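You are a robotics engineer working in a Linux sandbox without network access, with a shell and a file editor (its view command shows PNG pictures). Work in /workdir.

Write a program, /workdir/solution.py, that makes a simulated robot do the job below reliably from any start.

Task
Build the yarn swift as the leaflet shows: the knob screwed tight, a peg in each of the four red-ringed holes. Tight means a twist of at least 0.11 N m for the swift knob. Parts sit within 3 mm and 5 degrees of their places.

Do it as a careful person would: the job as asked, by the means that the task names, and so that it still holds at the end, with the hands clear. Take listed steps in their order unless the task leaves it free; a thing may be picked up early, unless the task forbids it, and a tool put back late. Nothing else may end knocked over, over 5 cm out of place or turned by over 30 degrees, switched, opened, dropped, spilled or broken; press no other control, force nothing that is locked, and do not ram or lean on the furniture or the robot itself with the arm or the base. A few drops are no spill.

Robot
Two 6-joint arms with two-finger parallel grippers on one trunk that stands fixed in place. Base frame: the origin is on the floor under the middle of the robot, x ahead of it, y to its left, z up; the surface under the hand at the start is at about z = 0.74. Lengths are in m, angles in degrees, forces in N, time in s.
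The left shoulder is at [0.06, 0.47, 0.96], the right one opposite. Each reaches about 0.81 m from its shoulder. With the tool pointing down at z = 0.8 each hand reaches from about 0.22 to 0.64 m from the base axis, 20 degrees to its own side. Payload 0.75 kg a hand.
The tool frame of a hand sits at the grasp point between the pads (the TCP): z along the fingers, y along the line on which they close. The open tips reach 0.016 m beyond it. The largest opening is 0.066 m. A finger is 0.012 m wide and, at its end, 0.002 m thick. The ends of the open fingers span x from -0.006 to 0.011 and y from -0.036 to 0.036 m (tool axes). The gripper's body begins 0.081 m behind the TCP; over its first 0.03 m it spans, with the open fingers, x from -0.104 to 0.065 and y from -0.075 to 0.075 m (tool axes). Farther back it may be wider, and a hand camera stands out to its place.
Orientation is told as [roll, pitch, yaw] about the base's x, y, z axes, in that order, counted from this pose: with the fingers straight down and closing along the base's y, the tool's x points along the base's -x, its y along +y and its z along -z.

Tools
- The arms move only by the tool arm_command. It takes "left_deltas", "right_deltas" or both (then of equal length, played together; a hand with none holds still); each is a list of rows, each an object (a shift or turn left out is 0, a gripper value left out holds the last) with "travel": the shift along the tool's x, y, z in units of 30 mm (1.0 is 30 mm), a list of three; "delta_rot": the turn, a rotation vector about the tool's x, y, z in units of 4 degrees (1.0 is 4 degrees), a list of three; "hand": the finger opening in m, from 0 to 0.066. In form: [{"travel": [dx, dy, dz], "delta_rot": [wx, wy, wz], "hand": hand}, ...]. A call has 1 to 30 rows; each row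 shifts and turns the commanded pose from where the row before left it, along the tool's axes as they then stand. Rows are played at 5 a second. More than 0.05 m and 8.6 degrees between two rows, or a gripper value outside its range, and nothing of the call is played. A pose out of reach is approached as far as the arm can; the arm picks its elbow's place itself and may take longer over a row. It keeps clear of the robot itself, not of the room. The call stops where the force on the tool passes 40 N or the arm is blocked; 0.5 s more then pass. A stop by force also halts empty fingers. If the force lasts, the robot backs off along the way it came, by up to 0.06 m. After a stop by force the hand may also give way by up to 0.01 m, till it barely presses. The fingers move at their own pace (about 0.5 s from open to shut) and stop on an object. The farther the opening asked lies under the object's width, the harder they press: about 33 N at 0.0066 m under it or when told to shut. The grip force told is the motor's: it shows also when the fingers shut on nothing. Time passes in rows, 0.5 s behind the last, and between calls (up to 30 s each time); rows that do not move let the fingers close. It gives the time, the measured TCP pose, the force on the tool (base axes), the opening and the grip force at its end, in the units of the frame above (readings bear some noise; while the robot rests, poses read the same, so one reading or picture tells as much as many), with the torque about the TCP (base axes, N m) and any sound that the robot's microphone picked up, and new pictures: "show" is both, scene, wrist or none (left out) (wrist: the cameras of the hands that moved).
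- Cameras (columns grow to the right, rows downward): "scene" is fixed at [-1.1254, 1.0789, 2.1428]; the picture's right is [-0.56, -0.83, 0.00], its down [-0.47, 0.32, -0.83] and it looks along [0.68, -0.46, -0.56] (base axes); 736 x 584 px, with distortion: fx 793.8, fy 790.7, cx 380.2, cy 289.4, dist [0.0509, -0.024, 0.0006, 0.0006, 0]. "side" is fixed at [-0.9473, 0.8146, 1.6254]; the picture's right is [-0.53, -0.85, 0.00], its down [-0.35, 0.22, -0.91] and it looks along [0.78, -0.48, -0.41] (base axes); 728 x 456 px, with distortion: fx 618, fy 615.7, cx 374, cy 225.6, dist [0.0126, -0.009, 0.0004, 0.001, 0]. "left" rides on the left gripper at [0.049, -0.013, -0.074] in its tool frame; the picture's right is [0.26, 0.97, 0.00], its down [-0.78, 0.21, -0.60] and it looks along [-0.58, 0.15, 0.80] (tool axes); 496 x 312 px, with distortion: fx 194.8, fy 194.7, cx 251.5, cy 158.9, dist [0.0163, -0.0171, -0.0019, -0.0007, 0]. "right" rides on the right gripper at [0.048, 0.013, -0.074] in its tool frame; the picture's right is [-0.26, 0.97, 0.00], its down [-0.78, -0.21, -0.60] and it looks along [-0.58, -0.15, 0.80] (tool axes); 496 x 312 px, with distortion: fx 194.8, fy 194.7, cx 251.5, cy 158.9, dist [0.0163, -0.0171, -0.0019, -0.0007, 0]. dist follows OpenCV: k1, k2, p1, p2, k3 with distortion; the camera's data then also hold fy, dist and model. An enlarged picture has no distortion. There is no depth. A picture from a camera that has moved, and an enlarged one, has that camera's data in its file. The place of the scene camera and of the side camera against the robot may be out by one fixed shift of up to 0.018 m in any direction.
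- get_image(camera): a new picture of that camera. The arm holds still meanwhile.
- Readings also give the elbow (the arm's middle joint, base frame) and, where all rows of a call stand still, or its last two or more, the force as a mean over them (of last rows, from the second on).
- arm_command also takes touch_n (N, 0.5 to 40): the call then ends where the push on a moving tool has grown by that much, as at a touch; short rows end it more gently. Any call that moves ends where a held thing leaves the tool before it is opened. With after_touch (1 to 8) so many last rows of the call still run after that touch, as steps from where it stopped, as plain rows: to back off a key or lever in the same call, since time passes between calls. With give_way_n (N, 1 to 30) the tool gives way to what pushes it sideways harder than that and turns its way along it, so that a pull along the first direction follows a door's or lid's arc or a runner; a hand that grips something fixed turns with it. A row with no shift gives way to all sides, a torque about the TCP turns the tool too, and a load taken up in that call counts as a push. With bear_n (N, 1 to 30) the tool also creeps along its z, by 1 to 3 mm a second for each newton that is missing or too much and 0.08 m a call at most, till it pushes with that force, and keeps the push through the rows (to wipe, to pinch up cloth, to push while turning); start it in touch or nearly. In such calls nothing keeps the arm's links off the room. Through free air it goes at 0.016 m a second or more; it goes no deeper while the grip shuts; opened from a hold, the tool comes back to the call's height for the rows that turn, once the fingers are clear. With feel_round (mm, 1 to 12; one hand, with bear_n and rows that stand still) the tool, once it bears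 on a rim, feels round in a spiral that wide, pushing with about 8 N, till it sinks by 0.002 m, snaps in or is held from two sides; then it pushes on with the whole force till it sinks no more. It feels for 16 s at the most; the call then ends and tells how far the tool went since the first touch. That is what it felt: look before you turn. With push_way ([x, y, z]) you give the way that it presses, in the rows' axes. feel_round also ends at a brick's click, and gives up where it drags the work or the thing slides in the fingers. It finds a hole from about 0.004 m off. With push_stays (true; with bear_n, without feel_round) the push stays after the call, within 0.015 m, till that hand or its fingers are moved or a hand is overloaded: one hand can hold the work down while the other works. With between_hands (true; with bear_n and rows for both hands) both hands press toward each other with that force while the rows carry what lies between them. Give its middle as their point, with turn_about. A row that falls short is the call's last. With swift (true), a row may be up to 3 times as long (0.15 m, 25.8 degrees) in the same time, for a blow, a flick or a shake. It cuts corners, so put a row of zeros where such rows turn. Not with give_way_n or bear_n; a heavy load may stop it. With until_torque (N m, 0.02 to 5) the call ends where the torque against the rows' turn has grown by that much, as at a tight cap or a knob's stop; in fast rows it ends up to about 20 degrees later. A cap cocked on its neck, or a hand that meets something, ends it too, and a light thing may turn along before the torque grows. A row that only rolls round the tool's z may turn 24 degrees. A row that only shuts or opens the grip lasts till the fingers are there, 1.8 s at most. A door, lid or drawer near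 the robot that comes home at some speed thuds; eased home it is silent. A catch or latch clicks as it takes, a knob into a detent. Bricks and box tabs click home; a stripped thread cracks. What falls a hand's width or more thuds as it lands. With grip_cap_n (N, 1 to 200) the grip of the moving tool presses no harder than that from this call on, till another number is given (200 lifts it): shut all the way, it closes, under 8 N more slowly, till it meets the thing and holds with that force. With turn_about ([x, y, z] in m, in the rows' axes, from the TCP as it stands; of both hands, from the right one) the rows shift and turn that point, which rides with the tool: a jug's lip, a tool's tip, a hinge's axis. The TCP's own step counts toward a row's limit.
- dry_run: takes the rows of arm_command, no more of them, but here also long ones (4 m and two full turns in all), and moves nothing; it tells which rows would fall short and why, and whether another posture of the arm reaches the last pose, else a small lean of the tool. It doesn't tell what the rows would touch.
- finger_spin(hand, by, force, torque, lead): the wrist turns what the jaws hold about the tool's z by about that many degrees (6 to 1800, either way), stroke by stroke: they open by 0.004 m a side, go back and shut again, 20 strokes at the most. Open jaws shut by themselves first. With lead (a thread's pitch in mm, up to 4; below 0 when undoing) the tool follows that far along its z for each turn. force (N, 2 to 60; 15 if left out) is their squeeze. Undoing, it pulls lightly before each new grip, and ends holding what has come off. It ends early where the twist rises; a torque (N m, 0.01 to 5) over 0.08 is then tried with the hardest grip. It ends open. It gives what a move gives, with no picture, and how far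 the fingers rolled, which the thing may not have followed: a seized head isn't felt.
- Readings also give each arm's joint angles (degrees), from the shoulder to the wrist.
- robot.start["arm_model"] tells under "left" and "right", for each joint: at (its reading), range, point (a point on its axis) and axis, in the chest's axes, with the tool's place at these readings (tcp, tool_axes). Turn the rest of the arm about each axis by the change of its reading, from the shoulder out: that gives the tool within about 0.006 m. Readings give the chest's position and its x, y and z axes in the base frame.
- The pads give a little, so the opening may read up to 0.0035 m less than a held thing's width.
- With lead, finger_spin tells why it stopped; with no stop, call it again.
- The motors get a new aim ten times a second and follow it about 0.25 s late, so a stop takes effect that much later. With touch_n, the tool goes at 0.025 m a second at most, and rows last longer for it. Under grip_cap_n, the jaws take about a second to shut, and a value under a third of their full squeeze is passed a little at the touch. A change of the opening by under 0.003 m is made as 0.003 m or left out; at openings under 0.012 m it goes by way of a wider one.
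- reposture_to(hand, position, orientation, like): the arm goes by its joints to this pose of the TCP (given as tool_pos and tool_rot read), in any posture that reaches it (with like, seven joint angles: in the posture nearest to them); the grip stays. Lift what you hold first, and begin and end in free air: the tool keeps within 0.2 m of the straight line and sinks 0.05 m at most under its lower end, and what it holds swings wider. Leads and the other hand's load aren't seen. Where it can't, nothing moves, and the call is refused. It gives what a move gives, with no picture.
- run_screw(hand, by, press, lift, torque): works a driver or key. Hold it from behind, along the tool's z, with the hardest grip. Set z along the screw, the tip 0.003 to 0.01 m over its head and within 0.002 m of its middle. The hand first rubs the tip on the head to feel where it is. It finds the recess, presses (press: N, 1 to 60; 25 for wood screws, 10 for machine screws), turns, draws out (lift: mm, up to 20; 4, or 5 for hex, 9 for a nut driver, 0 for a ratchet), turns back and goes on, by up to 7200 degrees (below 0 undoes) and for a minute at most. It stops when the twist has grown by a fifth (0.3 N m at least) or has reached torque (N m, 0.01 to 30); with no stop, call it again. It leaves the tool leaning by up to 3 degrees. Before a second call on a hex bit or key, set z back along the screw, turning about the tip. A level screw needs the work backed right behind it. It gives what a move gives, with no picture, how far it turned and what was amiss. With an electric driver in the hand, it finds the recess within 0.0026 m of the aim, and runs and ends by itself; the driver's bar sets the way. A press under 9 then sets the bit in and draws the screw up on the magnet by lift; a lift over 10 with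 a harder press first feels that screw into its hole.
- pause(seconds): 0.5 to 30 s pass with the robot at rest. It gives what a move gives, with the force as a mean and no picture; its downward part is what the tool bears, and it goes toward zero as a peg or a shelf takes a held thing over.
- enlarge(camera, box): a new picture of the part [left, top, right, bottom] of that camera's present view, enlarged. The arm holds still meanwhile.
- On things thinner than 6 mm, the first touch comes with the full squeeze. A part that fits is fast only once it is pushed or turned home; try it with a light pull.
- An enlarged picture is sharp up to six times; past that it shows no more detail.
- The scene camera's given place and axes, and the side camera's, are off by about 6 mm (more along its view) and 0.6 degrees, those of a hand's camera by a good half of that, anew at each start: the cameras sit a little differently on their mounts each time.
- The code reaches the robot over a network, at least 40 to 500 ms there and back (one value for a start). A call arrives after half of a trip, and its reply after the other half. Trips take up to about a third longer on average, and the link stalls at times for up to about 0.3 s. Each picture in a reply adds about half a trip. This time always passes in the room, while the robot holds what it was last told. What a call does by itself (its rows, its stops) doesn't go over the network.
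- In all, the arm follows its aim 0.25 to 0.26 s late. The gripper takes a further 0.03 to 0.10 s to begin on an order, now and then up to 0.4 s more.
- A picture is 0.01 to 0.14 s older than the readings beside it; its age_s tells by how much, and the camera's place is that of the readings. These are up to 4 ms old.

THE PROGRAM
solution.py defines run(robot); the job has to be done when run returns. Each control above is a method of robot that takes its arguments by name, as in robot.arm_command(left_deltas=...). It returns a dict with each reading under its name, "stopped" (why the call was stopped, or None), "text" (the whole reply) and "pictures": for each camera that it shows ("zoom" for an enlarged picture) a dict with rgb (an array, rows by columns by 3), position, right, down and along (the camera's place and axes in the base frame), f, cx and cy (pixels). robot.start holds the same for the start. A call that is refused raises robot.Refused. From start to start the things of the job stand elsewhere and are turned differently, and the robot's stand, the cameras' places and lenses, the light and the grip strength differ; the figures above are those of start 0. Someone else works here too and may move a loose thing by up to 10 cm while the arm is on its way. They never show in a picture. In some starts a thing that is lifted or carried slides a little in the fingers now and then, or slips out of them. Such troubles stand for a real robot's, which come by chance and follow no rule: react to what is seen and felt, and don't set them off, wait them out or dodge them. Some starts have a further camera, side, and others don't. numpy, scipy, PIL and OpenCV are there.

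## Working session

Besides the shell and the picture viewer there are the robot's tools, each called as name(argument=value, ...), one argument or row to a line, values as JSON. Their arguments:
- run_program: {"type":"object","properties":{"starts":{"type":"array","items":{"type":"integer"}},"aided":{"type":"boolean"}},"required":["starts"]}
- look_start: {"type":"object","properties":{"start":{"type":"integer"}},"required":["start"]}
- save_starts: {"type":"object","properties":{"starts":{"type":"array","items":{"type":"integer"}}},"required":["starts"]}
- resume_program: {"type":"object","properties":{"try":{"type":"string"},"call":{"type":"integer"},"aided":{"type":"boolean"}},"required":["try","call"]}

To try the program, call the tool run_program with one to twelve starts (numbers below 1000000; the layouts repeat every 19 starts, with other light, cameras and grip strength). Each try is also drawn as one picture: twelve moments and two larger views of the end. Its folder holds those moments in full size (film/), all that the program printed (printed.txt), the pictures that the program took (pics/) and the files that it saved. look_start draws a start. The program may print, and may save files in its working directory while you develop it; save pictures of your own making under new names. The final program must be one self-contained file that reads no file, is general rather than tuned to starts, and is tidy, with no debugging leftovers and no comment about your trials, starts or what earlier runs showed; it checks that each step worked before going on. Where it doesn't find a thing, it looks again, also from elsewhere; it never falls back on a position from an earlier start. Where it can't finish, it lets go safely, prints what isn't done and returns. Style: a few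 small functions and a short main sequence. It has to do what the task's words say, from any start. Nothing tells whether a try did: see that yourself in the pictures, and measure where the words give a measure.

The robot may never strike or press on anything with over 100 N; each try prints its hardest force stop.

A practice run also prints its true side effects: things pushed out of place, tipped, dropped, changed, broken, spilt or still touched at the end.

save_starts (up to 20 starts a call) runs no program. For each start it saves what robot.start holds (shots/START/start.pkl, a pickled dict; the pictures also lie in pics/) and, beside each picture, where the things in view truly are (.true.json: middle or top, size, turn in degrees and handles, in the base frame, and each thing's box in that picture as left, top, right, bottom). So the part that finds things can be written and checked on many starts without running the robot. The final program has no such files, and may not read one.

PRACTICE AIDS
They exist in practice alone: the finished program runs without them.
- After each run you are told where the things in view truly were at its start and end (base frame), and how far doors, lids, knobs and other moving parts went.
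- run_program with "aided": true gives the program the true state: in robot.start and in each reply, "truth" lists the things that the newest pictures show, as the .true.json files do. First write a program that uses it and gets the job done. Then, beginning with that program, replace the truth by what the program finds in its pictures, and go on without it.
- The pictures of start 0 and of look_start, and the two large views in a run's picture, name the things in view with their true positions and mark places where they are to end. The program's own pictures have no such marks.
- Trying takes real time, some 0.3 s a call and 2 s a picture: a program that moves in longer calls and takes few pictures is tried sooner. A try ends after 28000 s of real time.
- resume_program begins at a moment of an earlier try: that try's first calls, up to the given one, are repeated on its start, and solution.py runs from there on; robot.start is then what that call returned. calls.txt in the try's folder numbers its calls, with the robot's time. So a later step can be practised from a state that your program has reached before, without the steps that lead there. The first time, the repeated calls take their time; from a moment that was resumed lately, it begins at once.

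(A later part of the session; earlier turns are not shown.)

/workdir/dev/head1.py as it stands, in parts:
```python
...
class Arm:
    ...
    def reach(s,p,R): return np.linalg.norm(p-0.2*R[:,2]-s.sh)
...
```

run_program(
  starts=[1,2,3,5,9,14,16,18],
)

```text
start 1: the program ran to its end; ended at 1350 s after 857 calls; force stops 0; side effects: none; picture: runs/017_start1/film.png
truly, at the start (base frame, m): swift foot middle [0.507, 0.117, 0.775], turned -79.0 degrees; bearing collar middle [0.531, -0.304, 0.756], turned -66.0 degrees; pale swift arm middle [0.551, 0.409, 0.754], turned 6.0 degrees; dark swift arm middle [0.545, 0.475, 0.754], turned 6.0 degrees; yarn peg middle [0.392, -0.366, 0.803], turned -86.0 degrees; yarn peg middle [0.452, -0.361, 0.803], turned -86.0 degrees; yarn peg middle [0.511, -0.357, 0.803], turned -86.0 degrees; yarn peg middle [0.571, -0.353, 0.803], turned -86.0 degrees; swift knob middle [0.529, -0.174, 0.751], turned 52.0 degrees; peg tray middle [0.479, -0.324, 0.752], turned -86.0 degrees
truly, at the end (base frame, m): swift foot middle [0.414, -0.031, 0.775], turned -67.0 degrees; bearing collar middle [0.415, -0.031, 0.772], turned -167.0 degrees; pale swift arm middle [0.414, -0.03, 0.79], turned 114.0 degrees; dark swift arm middle [0.414, -0.03, 0.79], turned 24.0 degrees; yarn peg middle [0.476, -0.167, 0.837], turned -34.0 degrees; yarn peg middle [0.551, 0.031, 0.837], turned 58.0 degrees; yarn peg middle [0.353, 0.107, 0.837], turned 161.0 degrees; yarn peg middle [0.277, -0.092, 0.837], turned -145.0 degrees; swift knob middle [0.414, -0.031, 0.811], turned 26.0 degrees; long tray middle [0.548, 0.442, 0.745], turned -84.0 degrees; peg tray middle [0.53, -0.314, 0.752], turned -81.0 degrees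; yellow napkin middle [0.595, 0.738, 0.754], its own corners [[0.655, 0.829, 0.752], [0.606, 0.774, 0.741], [0.524, 0.628, 0.742], [0.568, 0.803, 0.741]], 29% lying open

start 2: the program ran to its end; ended at 692 s after 356 calls; force stops 0; side effects: none; picture: runs/017_start2/film.png
truly, at the start (base frame, m): swift foot middle [0.507, 0.005, 0.775], turned -70.0 degrees; bearing collar middle [0.513, -0.29, 0.75], turned 127.0 degrees; pale swift arm middle [0.589, 0.271, 0.754], turned -5.0 degrees; dark swift arm middle [0.595, 0.336, 0.754], turned -5.0 degrees; yarn peg middle [0.437, -0.479, 0.803], turned -82.0 degrees; yarn peg middle [0.496, -0.47, 0.803], turned -82.0 degrees; yarn peg middle [0.556, -0.461, 0.803], turned -82.0 degrees; yarn peg middle [0.615, -0.453, 0.803], turned -82.0 degrees; swift knob middle [0.446, -0.288, 0.751], turned -78.0 degrees; peg tray middle [0.521, -0.431, 0.752], turned -82.0 degrees; long tray middle [0.592, 0.303, 0.745], turned -95.0 degrees
truly, at the end (base frame, m): 
Trouble: the left arm stopped in row 10 (left hand): the held thing left the tool; the commanded pose is now the measured one.
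Trouble: something is in the way of the fingers.
Trouble: something is in the way of the fingers.
Trouble: something is in the way of the fingers.
Not done: dark arm, joint, knob, peg 1, peg 2, peg 3, peg 4

start 3: the program ran to its end; ended at 1072 s after 621 calls; force stops 0; side effects: none; picture: runs/017_start3/film.png
truly, at the start (base frame, m): swift foot middle [0.477, 0.052, 0.775], turned 68.0 degrees; bearing collar middle [0.489, -0.165, 0.75], turned 176.0 degrees; pale swift arm middle [0.533, 0.367, 0.754], turned 1.0 degrees; dark swift arm middle [0.532, 0.433, 0.754], turned 1.0 degrees; yarn peg middle [0.366, -0.358, 0.803], turned -85.0 degrees; yarn peg middle [0.426, -0.353, 0.803], turned -85.0 degrees; yarn peg middle [0.486, -0.348, 0.803], turned -85.0 degrees; yarn peg middle [0.546, -0.343, 0.803], turned -85.0 degrees; swift knob middle [0.463, -0.288, 0.757], turned -100.0 degrees; peg tray middle [0.453, -0.316, 0.752], turned -85.0 degrees
truly, at the end (base frame, m): swift foot middle [0.413, -0.034, 0.775], turned 56.0 degrees; bearing collar middle [0.413, -0.034, 0.772], turned 147.0 degrees; pale swift arm middle [0.413, -0.033, 0.79], turned -68.0 degrees; dark swift arm middle [0.413, -0.033, 0.79], turned -160.0 degrees; yarn peg middle [0.366, -0.358, 0.803], turned -85.0 degrees; yarn peg middle [0.426, -0.353, 0.803], turned -85.0 degrees; yarn peg middle [0.486, -0.348, 0.803], turned -85.0 degrees; yarn peg middle [0.546, -0.343, 0.803], turned -85.0 degrees; swift knob middle [0.419, -0.064, 0.809], turned -127.0 degrees; peg tray middle [0.453, -0.316, 0.752], turned -85.0 degrees; long tray middle [0.533, 0.4, 0.745], turned -89.0 degrees; yellow napkin middle [0.594, 0.738, 0.754], its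 own corners [[0.655, 0.829, 0.752], [0.606, 0.774, 0.741], [0.524, 0.629, 0.742], [0.568, 0.803, 0.741]], 29% lying open
Trouble: the knob is not on the spindle.
Trouble: something is in the way of the fingers.
Trouble: something is in the way of the fingers.
Trouble: the knob is not in sight.
Not done: knob, peg 1, peg 2, peg 3, peg 4

start 5: the program ran to its end; ended at 992 s after 576 calls; force stops 0; side effects: none; picture: runs/017_start5/film.png
truly, at the start (base frame, m): swift foot middle [0.555, 0.07, 0.775], turned 28.0 degrees; bearing collar middle [0.571, -0.178, 0.75], turned 149.0 degrees; pale swift arm middle [0.598, 0.345, 0.754], turned 0.0 degrees; dark swift arm middle [0.598, 0.411, 0.754], turned 0.0 degrees; yarn peg middle [0.421, -0.393, 0.803], turned -82.0 degrees; yarn peg middle [0.48, -0.385, 0.803], turned -82.0 degrees; yarn peg middle [0.54, -0.377, 0.803], turned -82.0 degrees; yarn peg middle [0.599, -0.369, 0.803], turned -82.0 degrees; swift knob middle [0.479, -0.176, 0.751], turned 71.0 degrees; peg tray middle [0.505, -0.346, 0.752], turned -82.0 degrees
truly, at the end (base frame, m): swift foot middle [0.42, -0.031, 0.775], turned -33.0 degrees; bearing collar middle [0.42, -0.031, 0.772], turned 56.0 degrees; pale swift arm middle [0.42, -0.031, 0.79], turned -124.0 degrees; dark swift arm middle [0.42, -0.031, 0.79], turned 147.0 degrees; yarn peg middle [0.412, -0.351, 0.757], turned -50.0 degrees; yarn peg middle [0.495, -0.388, 0.803], turned -79.0 degrees; yarn peg middle [0.554, -0.377, 0.803], turned -79.0 degrees; yarn peg middle [0.613, -0.366, 0.803], turned -80.0 degrees; swift knob middle [0.42, -0.031, 0.811], turned -40.0 degrees; peg tray middle [0.518, -0.348, 0.752], turned -80.0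 degrees; long tray middle [0.598, 0.378, 0.745], turned -90.0 degrees
Trouble: the peg does not sit right in the hand.
Trouble: the peg is not where it was.
Trouble: the peg is not where it was.
Trouble: the peg is not where it was.
Not done: peg 1, peg 2, peg 3, peg 4

start 9: the program ran to its end; ended at 1146 s after 597 calls; force stops 0; side effects: none; picture: runs/017_start9/film.png
truly, at the start (base frame, m): swift foot middle [0.532, -0.033, 0.775], turned -83.0 degrees; bearing collar middle [0.476, -0.287, 0.75], turned 37.0 degrees; pale swift arm middle [0.582, 0.282, 0.754], turned 10.0 degrees; dark swift arm middle [0.57, 0.347, 0.754], turned 10.0 degrees; yarn peg middle [0.414, -0.436, 0.803], turned -88.0 degrees; yarn peg middle [0.474, -0.434, 0.803], turned -88.0 degrees; yarn peg middle [0.534, -0.432, 0.803], turned -88.0 degrees; yarn peg middle [0.594, -0.43, 0.803], turned -88.0 degrees; swift knob middle [0.572, -0.262, 0.751], turned 175.0 degrees; peg tray middle [0.503, -0.398, 0.752], turned -88.0 degrees; long tray middle [0.576, 0.315, 0.745], turned -80.0 degrees
truly, at the end (base frame, m): swift foot middle [0.424, -0.028, 0.775], turned -124.0 degrees; bearing collar middle [0.424, -0.028, 0.772], turned -16.0 degrees; pale swift arm middle [0.424, -0.028, 0.79], turned -7.0 degrees; dark swift arm middle [0.423, -0.028, 0.794], turned -97.0 degrees; yarn peg middle [0.414, -0.436, 0.803], turned -88.0 degrees; yarn peg middle [0.474, -0.434, 0.803], turned -88.0 degrees; yarn peg middle [0.534, -0.432, 0.803], turned -88.0 degrees; yarn peg middle [0.594, -0.43, 0.803], turned -88.0 degrees; swift knob middle [0.572, -0.262, 0.751], turned 175.0 degrees; pink napkin middle [0.455, 0.681, 0.76], its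 own corners [[0.452, 0.669, 0.74], [0.441, 0.627, 0.741], [0.515, 0.624, 0.741], [0.478, 0.756, 0.741]], 20% lying open; peg tray middle [0.503, -0.398, 0.752], turned -88.0 degrees; yellow napkin middle [0.645, 0.638, 0.754], its own corners [[0.705, 0.728, 0.752], [0.656, 0.674, 0.741], [0.574, 0.528, 0.742], [0.618, 0.703, 0.741]], 29% lying open
Trouble: the collar does not sit right in the hand.
Trouble: the arms do not sit in each other.
Trouble: the arms do not sit in each other.
Trouble: the arms do not sit in each other.
Trouble: the arms do not sit in each other.
Not done: joint, knob, peg 1, peg 2, peg 3, peg 4

start 14: the program ran to its end; ended at 1543 s after 870 calls; force stops 0; side effects: none; picture: runs/017_start14/film.png
truly, at the start (base frame, m): swift foot middle [0.501, 0.08, 0.775], turned 167.0 degrees; bearing collar middle [0.451, -0.319, 0.756], turned 63.0 degrees; pale swift arm middle [0.57, 0.406, 0.754], turned -12.0 degrees; dark swift arm middle [0.583, 0.47, 0.754], turned -12.0 degrees; yarn peg middle [0.436, -0.396, 0.803], turned -86.0 degrees; yarn peg middle [0.496, -0.392, 0.803], turned -86.0 degrees; yarn peg middle [0.556, -0.388, 0.803], turned -86.0 degrees; yarn peg middle [0.615, -0.384, 0.803], turned -86.0 degrees; swift knob middle [0.515, -0.333, 0.757], turned -149.0 degrees; peg tray middle [0.523, -0.355, 0.752], turned -86.0 degrees
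truly, at the end (base frame, m): swift foot middle [0.417, -0.025, 0.775], turned 116.0 degrees; bearing collar middle [0.417, -0.025, 0.772], turned -82.0 degrees; pale swift arm middle [0.417, -0.024, 0.79], turned 26.0 degrees; dark swift arm middle [0.417, -0.024, 0.79], turned -64.0 degrees; yarn peg middle [0.483, -0.159, 0.837], turned -27.0 degrees; yarn peg middle [0.552, 0.04, 0.837], turned 68.0 degrees; yarn peg middle [0.35, 0.11, 0.837], turned 151.0 degrees; yarn peg middle [0.282, -0.089, 0.837], turned -104.0 degrees; swift knob middle [0.417, -0.025, 0.811], turned -175.0 degrees; pink napkin middle [0.455, 0.781, 0.76], its own corners [[0.452, 0.769, 0.74], [0.441, 0.727, 0.741], [0.515, 0.724, 0.741], [0.478, 0.856, 0.741]], 20% lying open; long tray middle [0.577, 0.438, 0.745], turned -102.0 degrees; peg tray middle [0.57, -0.345, 0.752], turned -83.0 degrees
Trouble: the peg is not where it was.
Trouble: the peg is not where it was.
Trouble: the peg is not where it was.
Trouble: the peg is not where it was.
Not done: peg 4

start 16: the program ran to its end; ended at 1134 s after 534 calls; force stops 0; side effects: none; picture: runs/017_start16/film.png
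truly, at the start (base frame, m): swift foot middle [0.49, 0.005, 0.775], turned 92.0 degrees; bearing collar middle [0.481, -0.321, 0.756], turned 113.0 degrees; pale swift arm middle [0.55, 0.309, 0.754], turned 5.0 degrees; dark swift arm middle [0.544, 0.374, 0.754], turned 5.0 degrees; yarn peg middle [0.395, -0.412, 0.803], turned -93.0 degrees; yarn peg middle [0.455, -0.415, 0.803], turned -93.0 degrees; yarn peg middle [0.515, -0.418, 0.803], turned -93.0 degrees; yarn peg middle [0.575, -0.42, 0.803], turned -93.0 degrees; swift knob middle [0.368, -0.222, 0.751], turned -80.0 degrees; peg tray middle [0.486, -0.381, 0.752], turned -93.0 degrees
truly, at the end (base frame, m): swift foot middle [0.423, -0.02, 0.775], turned 56.0 degrees; bearing collar middle [0.423, -0.019, 0.772], turned 87.0 degrees; pale swift arm middle [0.422, -0.019, 0.79], turned 7.0 degrees; dark swift arm middle [0.424, -0.019, 0.794], turned -83.0 degrees; yarn peg middle [0.395, -0.412, 0.803], turned -93.0 degrees; yarn peg middle [0.455, -0.415, 0.803], turned -93.0 degrees; yarn peg middle [0.515, -0.418, 0.803], turned -93.0 degrees; yarn peg middle [0.575, -0.42, 0.803], turned -93.0 degrees; swift knob middle [0.368, -0.222, 0.751], turned -80.0 degrees; pink napkin middle [0.405, 0.731, 0.76], its own corners [[0.402, 0.719, 0.74], [0.391, 0.677, 0.741], [0.465, 0.674, 0.741], [0.428, 0.806, 0.741]], 20% lying open; peg tray middle [0.486, -0.381, 0.752], turned -93.0 degrees; yellow napkin middle [0.595, 0.688, 0.754], its own corners [[0.655, 0.779, 0.752], [0.606, 0.724, 0.741], [0.524, 0.578, 0.742], [0.568, 0.753, 0.741]], 29% lying open; long tray middle [0.547, 0.342, 0.745], turned -85.0 degrees
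Trouble: the arms do not sit in each other.
Trouble: the arms do not sit in each other.
Trouble: the arms do not sit in each other.
Trouble: the arms do not sit in each other.
Not done: joint, knob, peg 1, peg 2, peg 3, peg 4

start 18: the program ran to its end; ended at 694 s after 335 calls; force stops 0; side effects: none; picture: runs/017_start18/film.png
truly, at the start (base frame, m): swift foot middle [0.41, 0.1, 0.775], turned 33.0 degrees; bearing collar middle [0.408, -0.169, 0.75], turned -8.0 degrees; pale swift arm middle [0.431, 0.375, 0.754], turned 2.0 degrees; dark swift arm middle [0.429, 0.441, 0.754], turned 2.0 degrees; yarn peg middle [0.276, -0.372, 0.803], turned -83.0 degrees; yarn peg middle [0.335, -0.364, 0.803], turned -83.0 degrees; yarn peg middle [0.395, -0.356, 0.803], turned -83.0 degrees; yarn peg middle [0.454, -0.348, 0.803], turned -83.0 degrees; swift knob middle [0.338, -0.283, 0.757], turned 125.0 degrees; peg tray middle [0.36, -0.325, 0.752], turned -83.0 degrees; long tray middle [0.43, 0.408, 0.745], turned -88.0 degrees; leaflet middle [0.748, -0.005, 0.873], turned -85.0 degrees
truly, at the end (base frame, m): swift foot middle [0.412, -0.034, 0.775], turned 55.0 degrees; bearing collar middle [0.412, -0.034, 0.772], turned -56.0 degrees; pale swift arm middle [0.412, -0.034, 0.79], turned -1.0 degrees; dark swift arm middle [0.429, 0.441, 0.754], turned 2.0 degrees; yarn peg middle [0.276, -0.372, 0.803], turned -83.0 degrees; yarn peg middle [0.335, -0.364, 0.803], turned -83.0 degrees; yarn peg middle [0.395, -0.356, 0.803], turned -83.0 degrees; yarn peg middle [0.454, -0.348, 0.803], turned -83.0 degrees; swift knob middle [0.338, -0.283, 0.757], turned 125.0 degrees; long tray middle [0.43, 0.408, 0.745],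 turned -88.0 degrees; pink napkin middle [0.305, 0.781, 0.76], its own corners [[0.302, 0.769, 0.74], [0.291, 0.728, 0.741], [0.365, 0.724, 0.741], [0.328, 0.856, 0.741]], 20% lying open; peg tray middle [0.36, -0.325, 0.752], turned -83.0 degrees; yellow napkin middle [0.494, 0.738, 0.754], its own corners [[0.555, 0.829, 0.752], [0.506, 0.774, 0.741], [0.424, 0.629, 0.742], [0.468, 0.803, 0.741]], 29% lying open
Trouble: the collar is not where it was.
Trouble: the left arm cannot reach [ 0.4  -0.04  0.88].
Trouble: the pale arm is not where it was.
Trouble: the left arm cannot reach [ 0.44 -0.05  0.84].
Trouble: the left arm cannot reach [ 0.45 -0.06  0.84].
Not done: pale arm, dark arm, joint, knob, peg 1, peg 2, peg 3, peg 4
```

```bash
cd /workdir
for s in 1 2 3 5 9 14 16 18; do tail -1 runs/017_start$s/log.txt; done; f(){ grep -vE "^   " runs/017_start$1/log.txt | grep -v "^foot [0-9]" | sed 's/ tilt.*\]$//; s/  */ /g' | cut -c1-150; }; f 9 | sed -n '/== collar/,$p' | grep -vE "^(find|tray|grip)"; echo; f 16 | sed -n '/== dark/,$p'| grep -vE "^(find|tray|grip)"
```

```text
END 2022
END 809
END 1729
END 1423
END 1683
END 2313
END 1716
END 848
== collar 131.2 1.8 142
CAL right [425.7 -27.1 740. ] yaw 55.7 tilt [0. 0.] [ 0.32 -0.04 0.15 -0.89 -0.35 1.2 ] [-1.7 -2. 4.9] 6.2 9
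lying collar 0.96 0.75 [ 475.1 -288.3 746.8] yaw 0.0
lying collar 0.99 0.85 [ 476.8 -288.4 741.4] yaw 93.6
held collar 0.43 0.26 [ 3.37 0.94 -5.28] [ 0.05 -0. -0. ] [-3.4 -2.3 27.9]
TROUBLE the collar does not sit right in the hand 239.2
CAL right [425.3 -27.4 740. ] yaw 55.6 tilt [0. 0.] [ 0.31 -0.09 0.22 -0.88 -0.34 1.26] [-1.5 -2.2 4.9] 6.2 9
lying collar 0.98 0.76 [ 474.4 -287.4 746. ] yaw 0.0
lying collar 0.96 0.82 [ 475.7 -287.3 741.6] yaw 93.8
held collar 0.37 0.77 [ 0.61 -3.33 -1.76] [-0.06 0. 0.01] [ 1.1 -0.1 24.6]
held collar 0.62 0.76 [-0.26 0.24 0.23] [0.07 0. 0.01] [ 1.3 0.1 24.4]
foot at 0.5 0.7 [425.5 -27.1 739.6] yaw 55.6
held collar 0.55 0.75 [ 0.05 -0.07 0.17] [-0.03 0. 0. ] [ 1.3 0. 24.2]
SEAT collar nudge 0 left -0.4 -0.2 off [0.53 0.03] F 5.7
== pale arm 136.2 463.8 542
foot at 0.72 0.94 [420.8 -27.2 740.2] yaw -33.5
lying pale arm 0.64 0.92 [576.7 281.7 748.4] yaw 10.2
lying pale arm 0.64 0.93 [575.9 281.2 748.7] yaw 10.2
held pale arm 0.58 0.89 [ 0.13 -0.22 -1.5 ] [ 0.06 -0.28 -0.14] [-16.8 0.7 28.5]
held pale arm 0.49 0.82 [ 0.39 0.06 -0.2 ] [0.06 0.04 0. ] [-17.1 0.8 28.8]
foot at 0.22 0.64 [420.6 -27.4 739.5] yaw -33.5
held pale arm 0.52 0.82 [-0.19 -0.01 0.26] [ 0.04 -0.07 0.06] [-17. 0.8 28.5]
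SEAT pale arm nudge 0 left -0.4 -0.1 off [0.34 0.06] F 1.3
== dark arm 586.7 468.5 708
lying pale arm 0.44 0.8 [422.5 -27.5 782.1] yaw 0.2
lying dark arm 0.57 0.91 [566.7 346.8 747.6] yaw 10.2
lying dark arm 0.55 0.86 [566.1 346.6 747.9] yaw 10.3
held dark arm 0.54 0.9 [ 0.49 0.94 -1.45] [-0.02 -0.26 -0.07] [-18.5 0.8 29.2]
held dark arm 0.53 0.86 [-0.45 0. 0.09] [0. 0.01 0.03] [-18.1 0.8 29. ]
lying pale arm 0.59 0.68 [421.2 -25.7 782.7] yaw 0.2
held dark arm 0.52 0.87 [ 0.31 -0.09 2.05] [-0.04 -3.97 -0.16] [-19. 0.7 27.1]
SEAT dark arm nudge 0 left 11.6 13.7 off [0.75 1.84] F 5.4
== joint 682.8 468.5 837
lying swift 0.66 0.56 [433.3 -25.9 782.1] yaw 3.7
foot at 0.42 0.71 [428.6 -26.8 739.8] yaw 55.7
PRESS -1.1 5.6
PRESS 1.4 6.5
TROUBLE the arms do not sit in each other 791.0
lying swift 0.74 0.69 [427.5 -26.8 782.1] yaw 89.5
foot at 0.44 0.69 [427.6 -27. 740.2] yaw 55.8
PRESS -1.4 10.2
PRESS 2.0 5.4
TROUBLE the arms do not sit in each other 908.0
lying swift 0.73 0.67 [426.6 -27.4 782.2] yaw 87.1
foot at 0.42 0.7 [426.8 -27.6 740. ] yaw 55.7
PRESS -1.4 10.1
PRESS 1.7 7.3
TROUBLE the arms do not sit in each other 1023.8
lying swift 0.7 0.65 [426.1 -27.7 782.3] yaw 84.5
foot at 0.39 0.67 [426.5 -27.9 740. ] yaw 55.7
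PRESS -1.5 5.4
PRESS 1.9 7.5
TROUBLE the arms do not sit in each other 1135.5
END 1683

== dark arm 508.4 324.9 652
lying pale arm 0.54 0.65 [420.9 -22.5 782.1] yaw -0.4
lying dark arm 0.55 0.84 [544.9 374.7 746.8] yaw 5.2
lying dark arm 0.56 0.87 [546.5 375. 746.2] yaw 5.3
held dark arm 0.56 0.89 [-0.89 0.07 -0.22] [-0.04 0.03 -0.07] [-18.9 0.2 27.3]
held dark arm 0.52 0.87 [ 0.92 0.04 -0.75] [-0.01 -0.17 -0.01] [-19.6 0.2 28.3]
lying pale arm 0.54 0.5 [416.3 -20.4 783.1] yaw -0.2
held dark arm 0.49 0.81 [-0.61 -0.1 0.24] [0.01 0.12 0. ] [-19.1 0.1 27.9]
SEAT dark arm nudge 0 left 6.9 7.2 off [1.47 1.23] F 6.8
== joint 629.7 324.9 812
lying swift 0.62 0.54 [420.3 -22.7 782.1] yaw -0.4
foot at 0.43 0.61 [420.1 -22.4 740.3] yaw 56.7
PRESS 2.1 6.7
PRESS 5.2 5.5
TROUBLE the arms do not sit in each other 743.7
lying swift 0.6 0.51 [421.5 -21.7 782.1] yaw 2.2
foot at 0.45 0.63 [421.1 -22.3 740.2] yaw 56.7
PRESS 2.1 7.9
PRESS 5.5 6.2
TROUBLE the arms do not sit in each other 869.7
lying swift 0.62 0.57 [422.2 -20.7 782.2] yaw 3.8
foot at 0.44 0.62 [422.1 -21.3 740.4] yaw 56.7
PRESS 2.1 8.1
PRESS 6.2 7.5
TROUBLE the arms do not sit in each other 994.4
lying swift 0.61 0.57 [423.4 -19.6 782.2] yaw 5.0
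foot at 0.46 0.62 [423.3 -20.2 740.3] yaw 56.7
PRESS 2.0 11.0
PRESS 5.5 6.7
TROUBLE the arms do not sit in each other 1122.5
END 1716
```

```bash
cd /workdir && ls dev runs && wc -l dev/*.py solution.py
```

```text
dev:
an1.py
an10.py
an2.py
an3.py
an4.py
an5.py
an6.py
an7.py
an8.py
an9.py
build.sh
core.py
core_v1.py
core_v2.py
core_v3.py
fits006.pkl
head0.py
head1.py
kin.py
lay.py
main.py
main_v2.py
main_v3.py
mock.py
mock2.py
mock3.py
off.py
ov.py
sheet.py
show.py
st.py
state.py
t1.py
t2.py
t3.py
t4.py
t5.py
t6.py
tail.py
tools.py
vis0.py
watchdog.py
x1.py
x2.py
x3.py
x4.py

runs:
002_start10
002_start8
003_start8
004_start8
005_start8
006_start10
006_start13
006_start7
006_start8
007_start1
007_start8
008_start0
008_start16
008_start2
008_start7
009_start14
009_start5
009_start9
010_start14
010_start9
011_start8
012_start0
012_start14
013_start14
013_start16
014_start14
014_start16
015_start14
016_start0
016_start14
017_start1
017_start14
017_start16
017_start18
017_start2
017_start3
017_start5
017_start9
     9 dev/an1.py
    11 dev/an10.py
    19 dev/an2.py
    35 dev/an3.py
    52 dev/an4.py
    29 dev/an5.py
    12 dev/an6.py
    32 dev/an7.py
    10 dev/an8.py
    24 dev/an9.py
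   511 dev/core.py
   368 dev/core_v1.py
   452 dev/core_v2.py
   503 dev/core_v3.py
    41 dev/head0.py
    85 dev/head1.py
    29 dev/kin.py
    15 dev/lay.py
   464 dev/main.py
   193 dev/main_v2.py
   447 dev/main_v3.py
    33 dev/mock.py
    23 dev/mock2.py
    61 dev/mock3.py
    32 dev/off.py
     9 dev/ov.py
    12 dev/sheet.py
     5 dev/show.py
    11 dev/st.py
    23 dev/state.py
    15 dev/t1.py
    24 dev/t2.py
    17 dev/t3.py
    11 dev/t4.py
    20 dev/t5.py
    12 dev/t6.py
     4 dev/tail.py
    22 dev/tools.py
    60 dev/vis0.py
     5 dev/watchdog.py
    70 dev/x1.py
    16 dev/x2.py
    67 dev/x3.py
    32 dev/x4.py
  1007 solution.py
  4932 total
```

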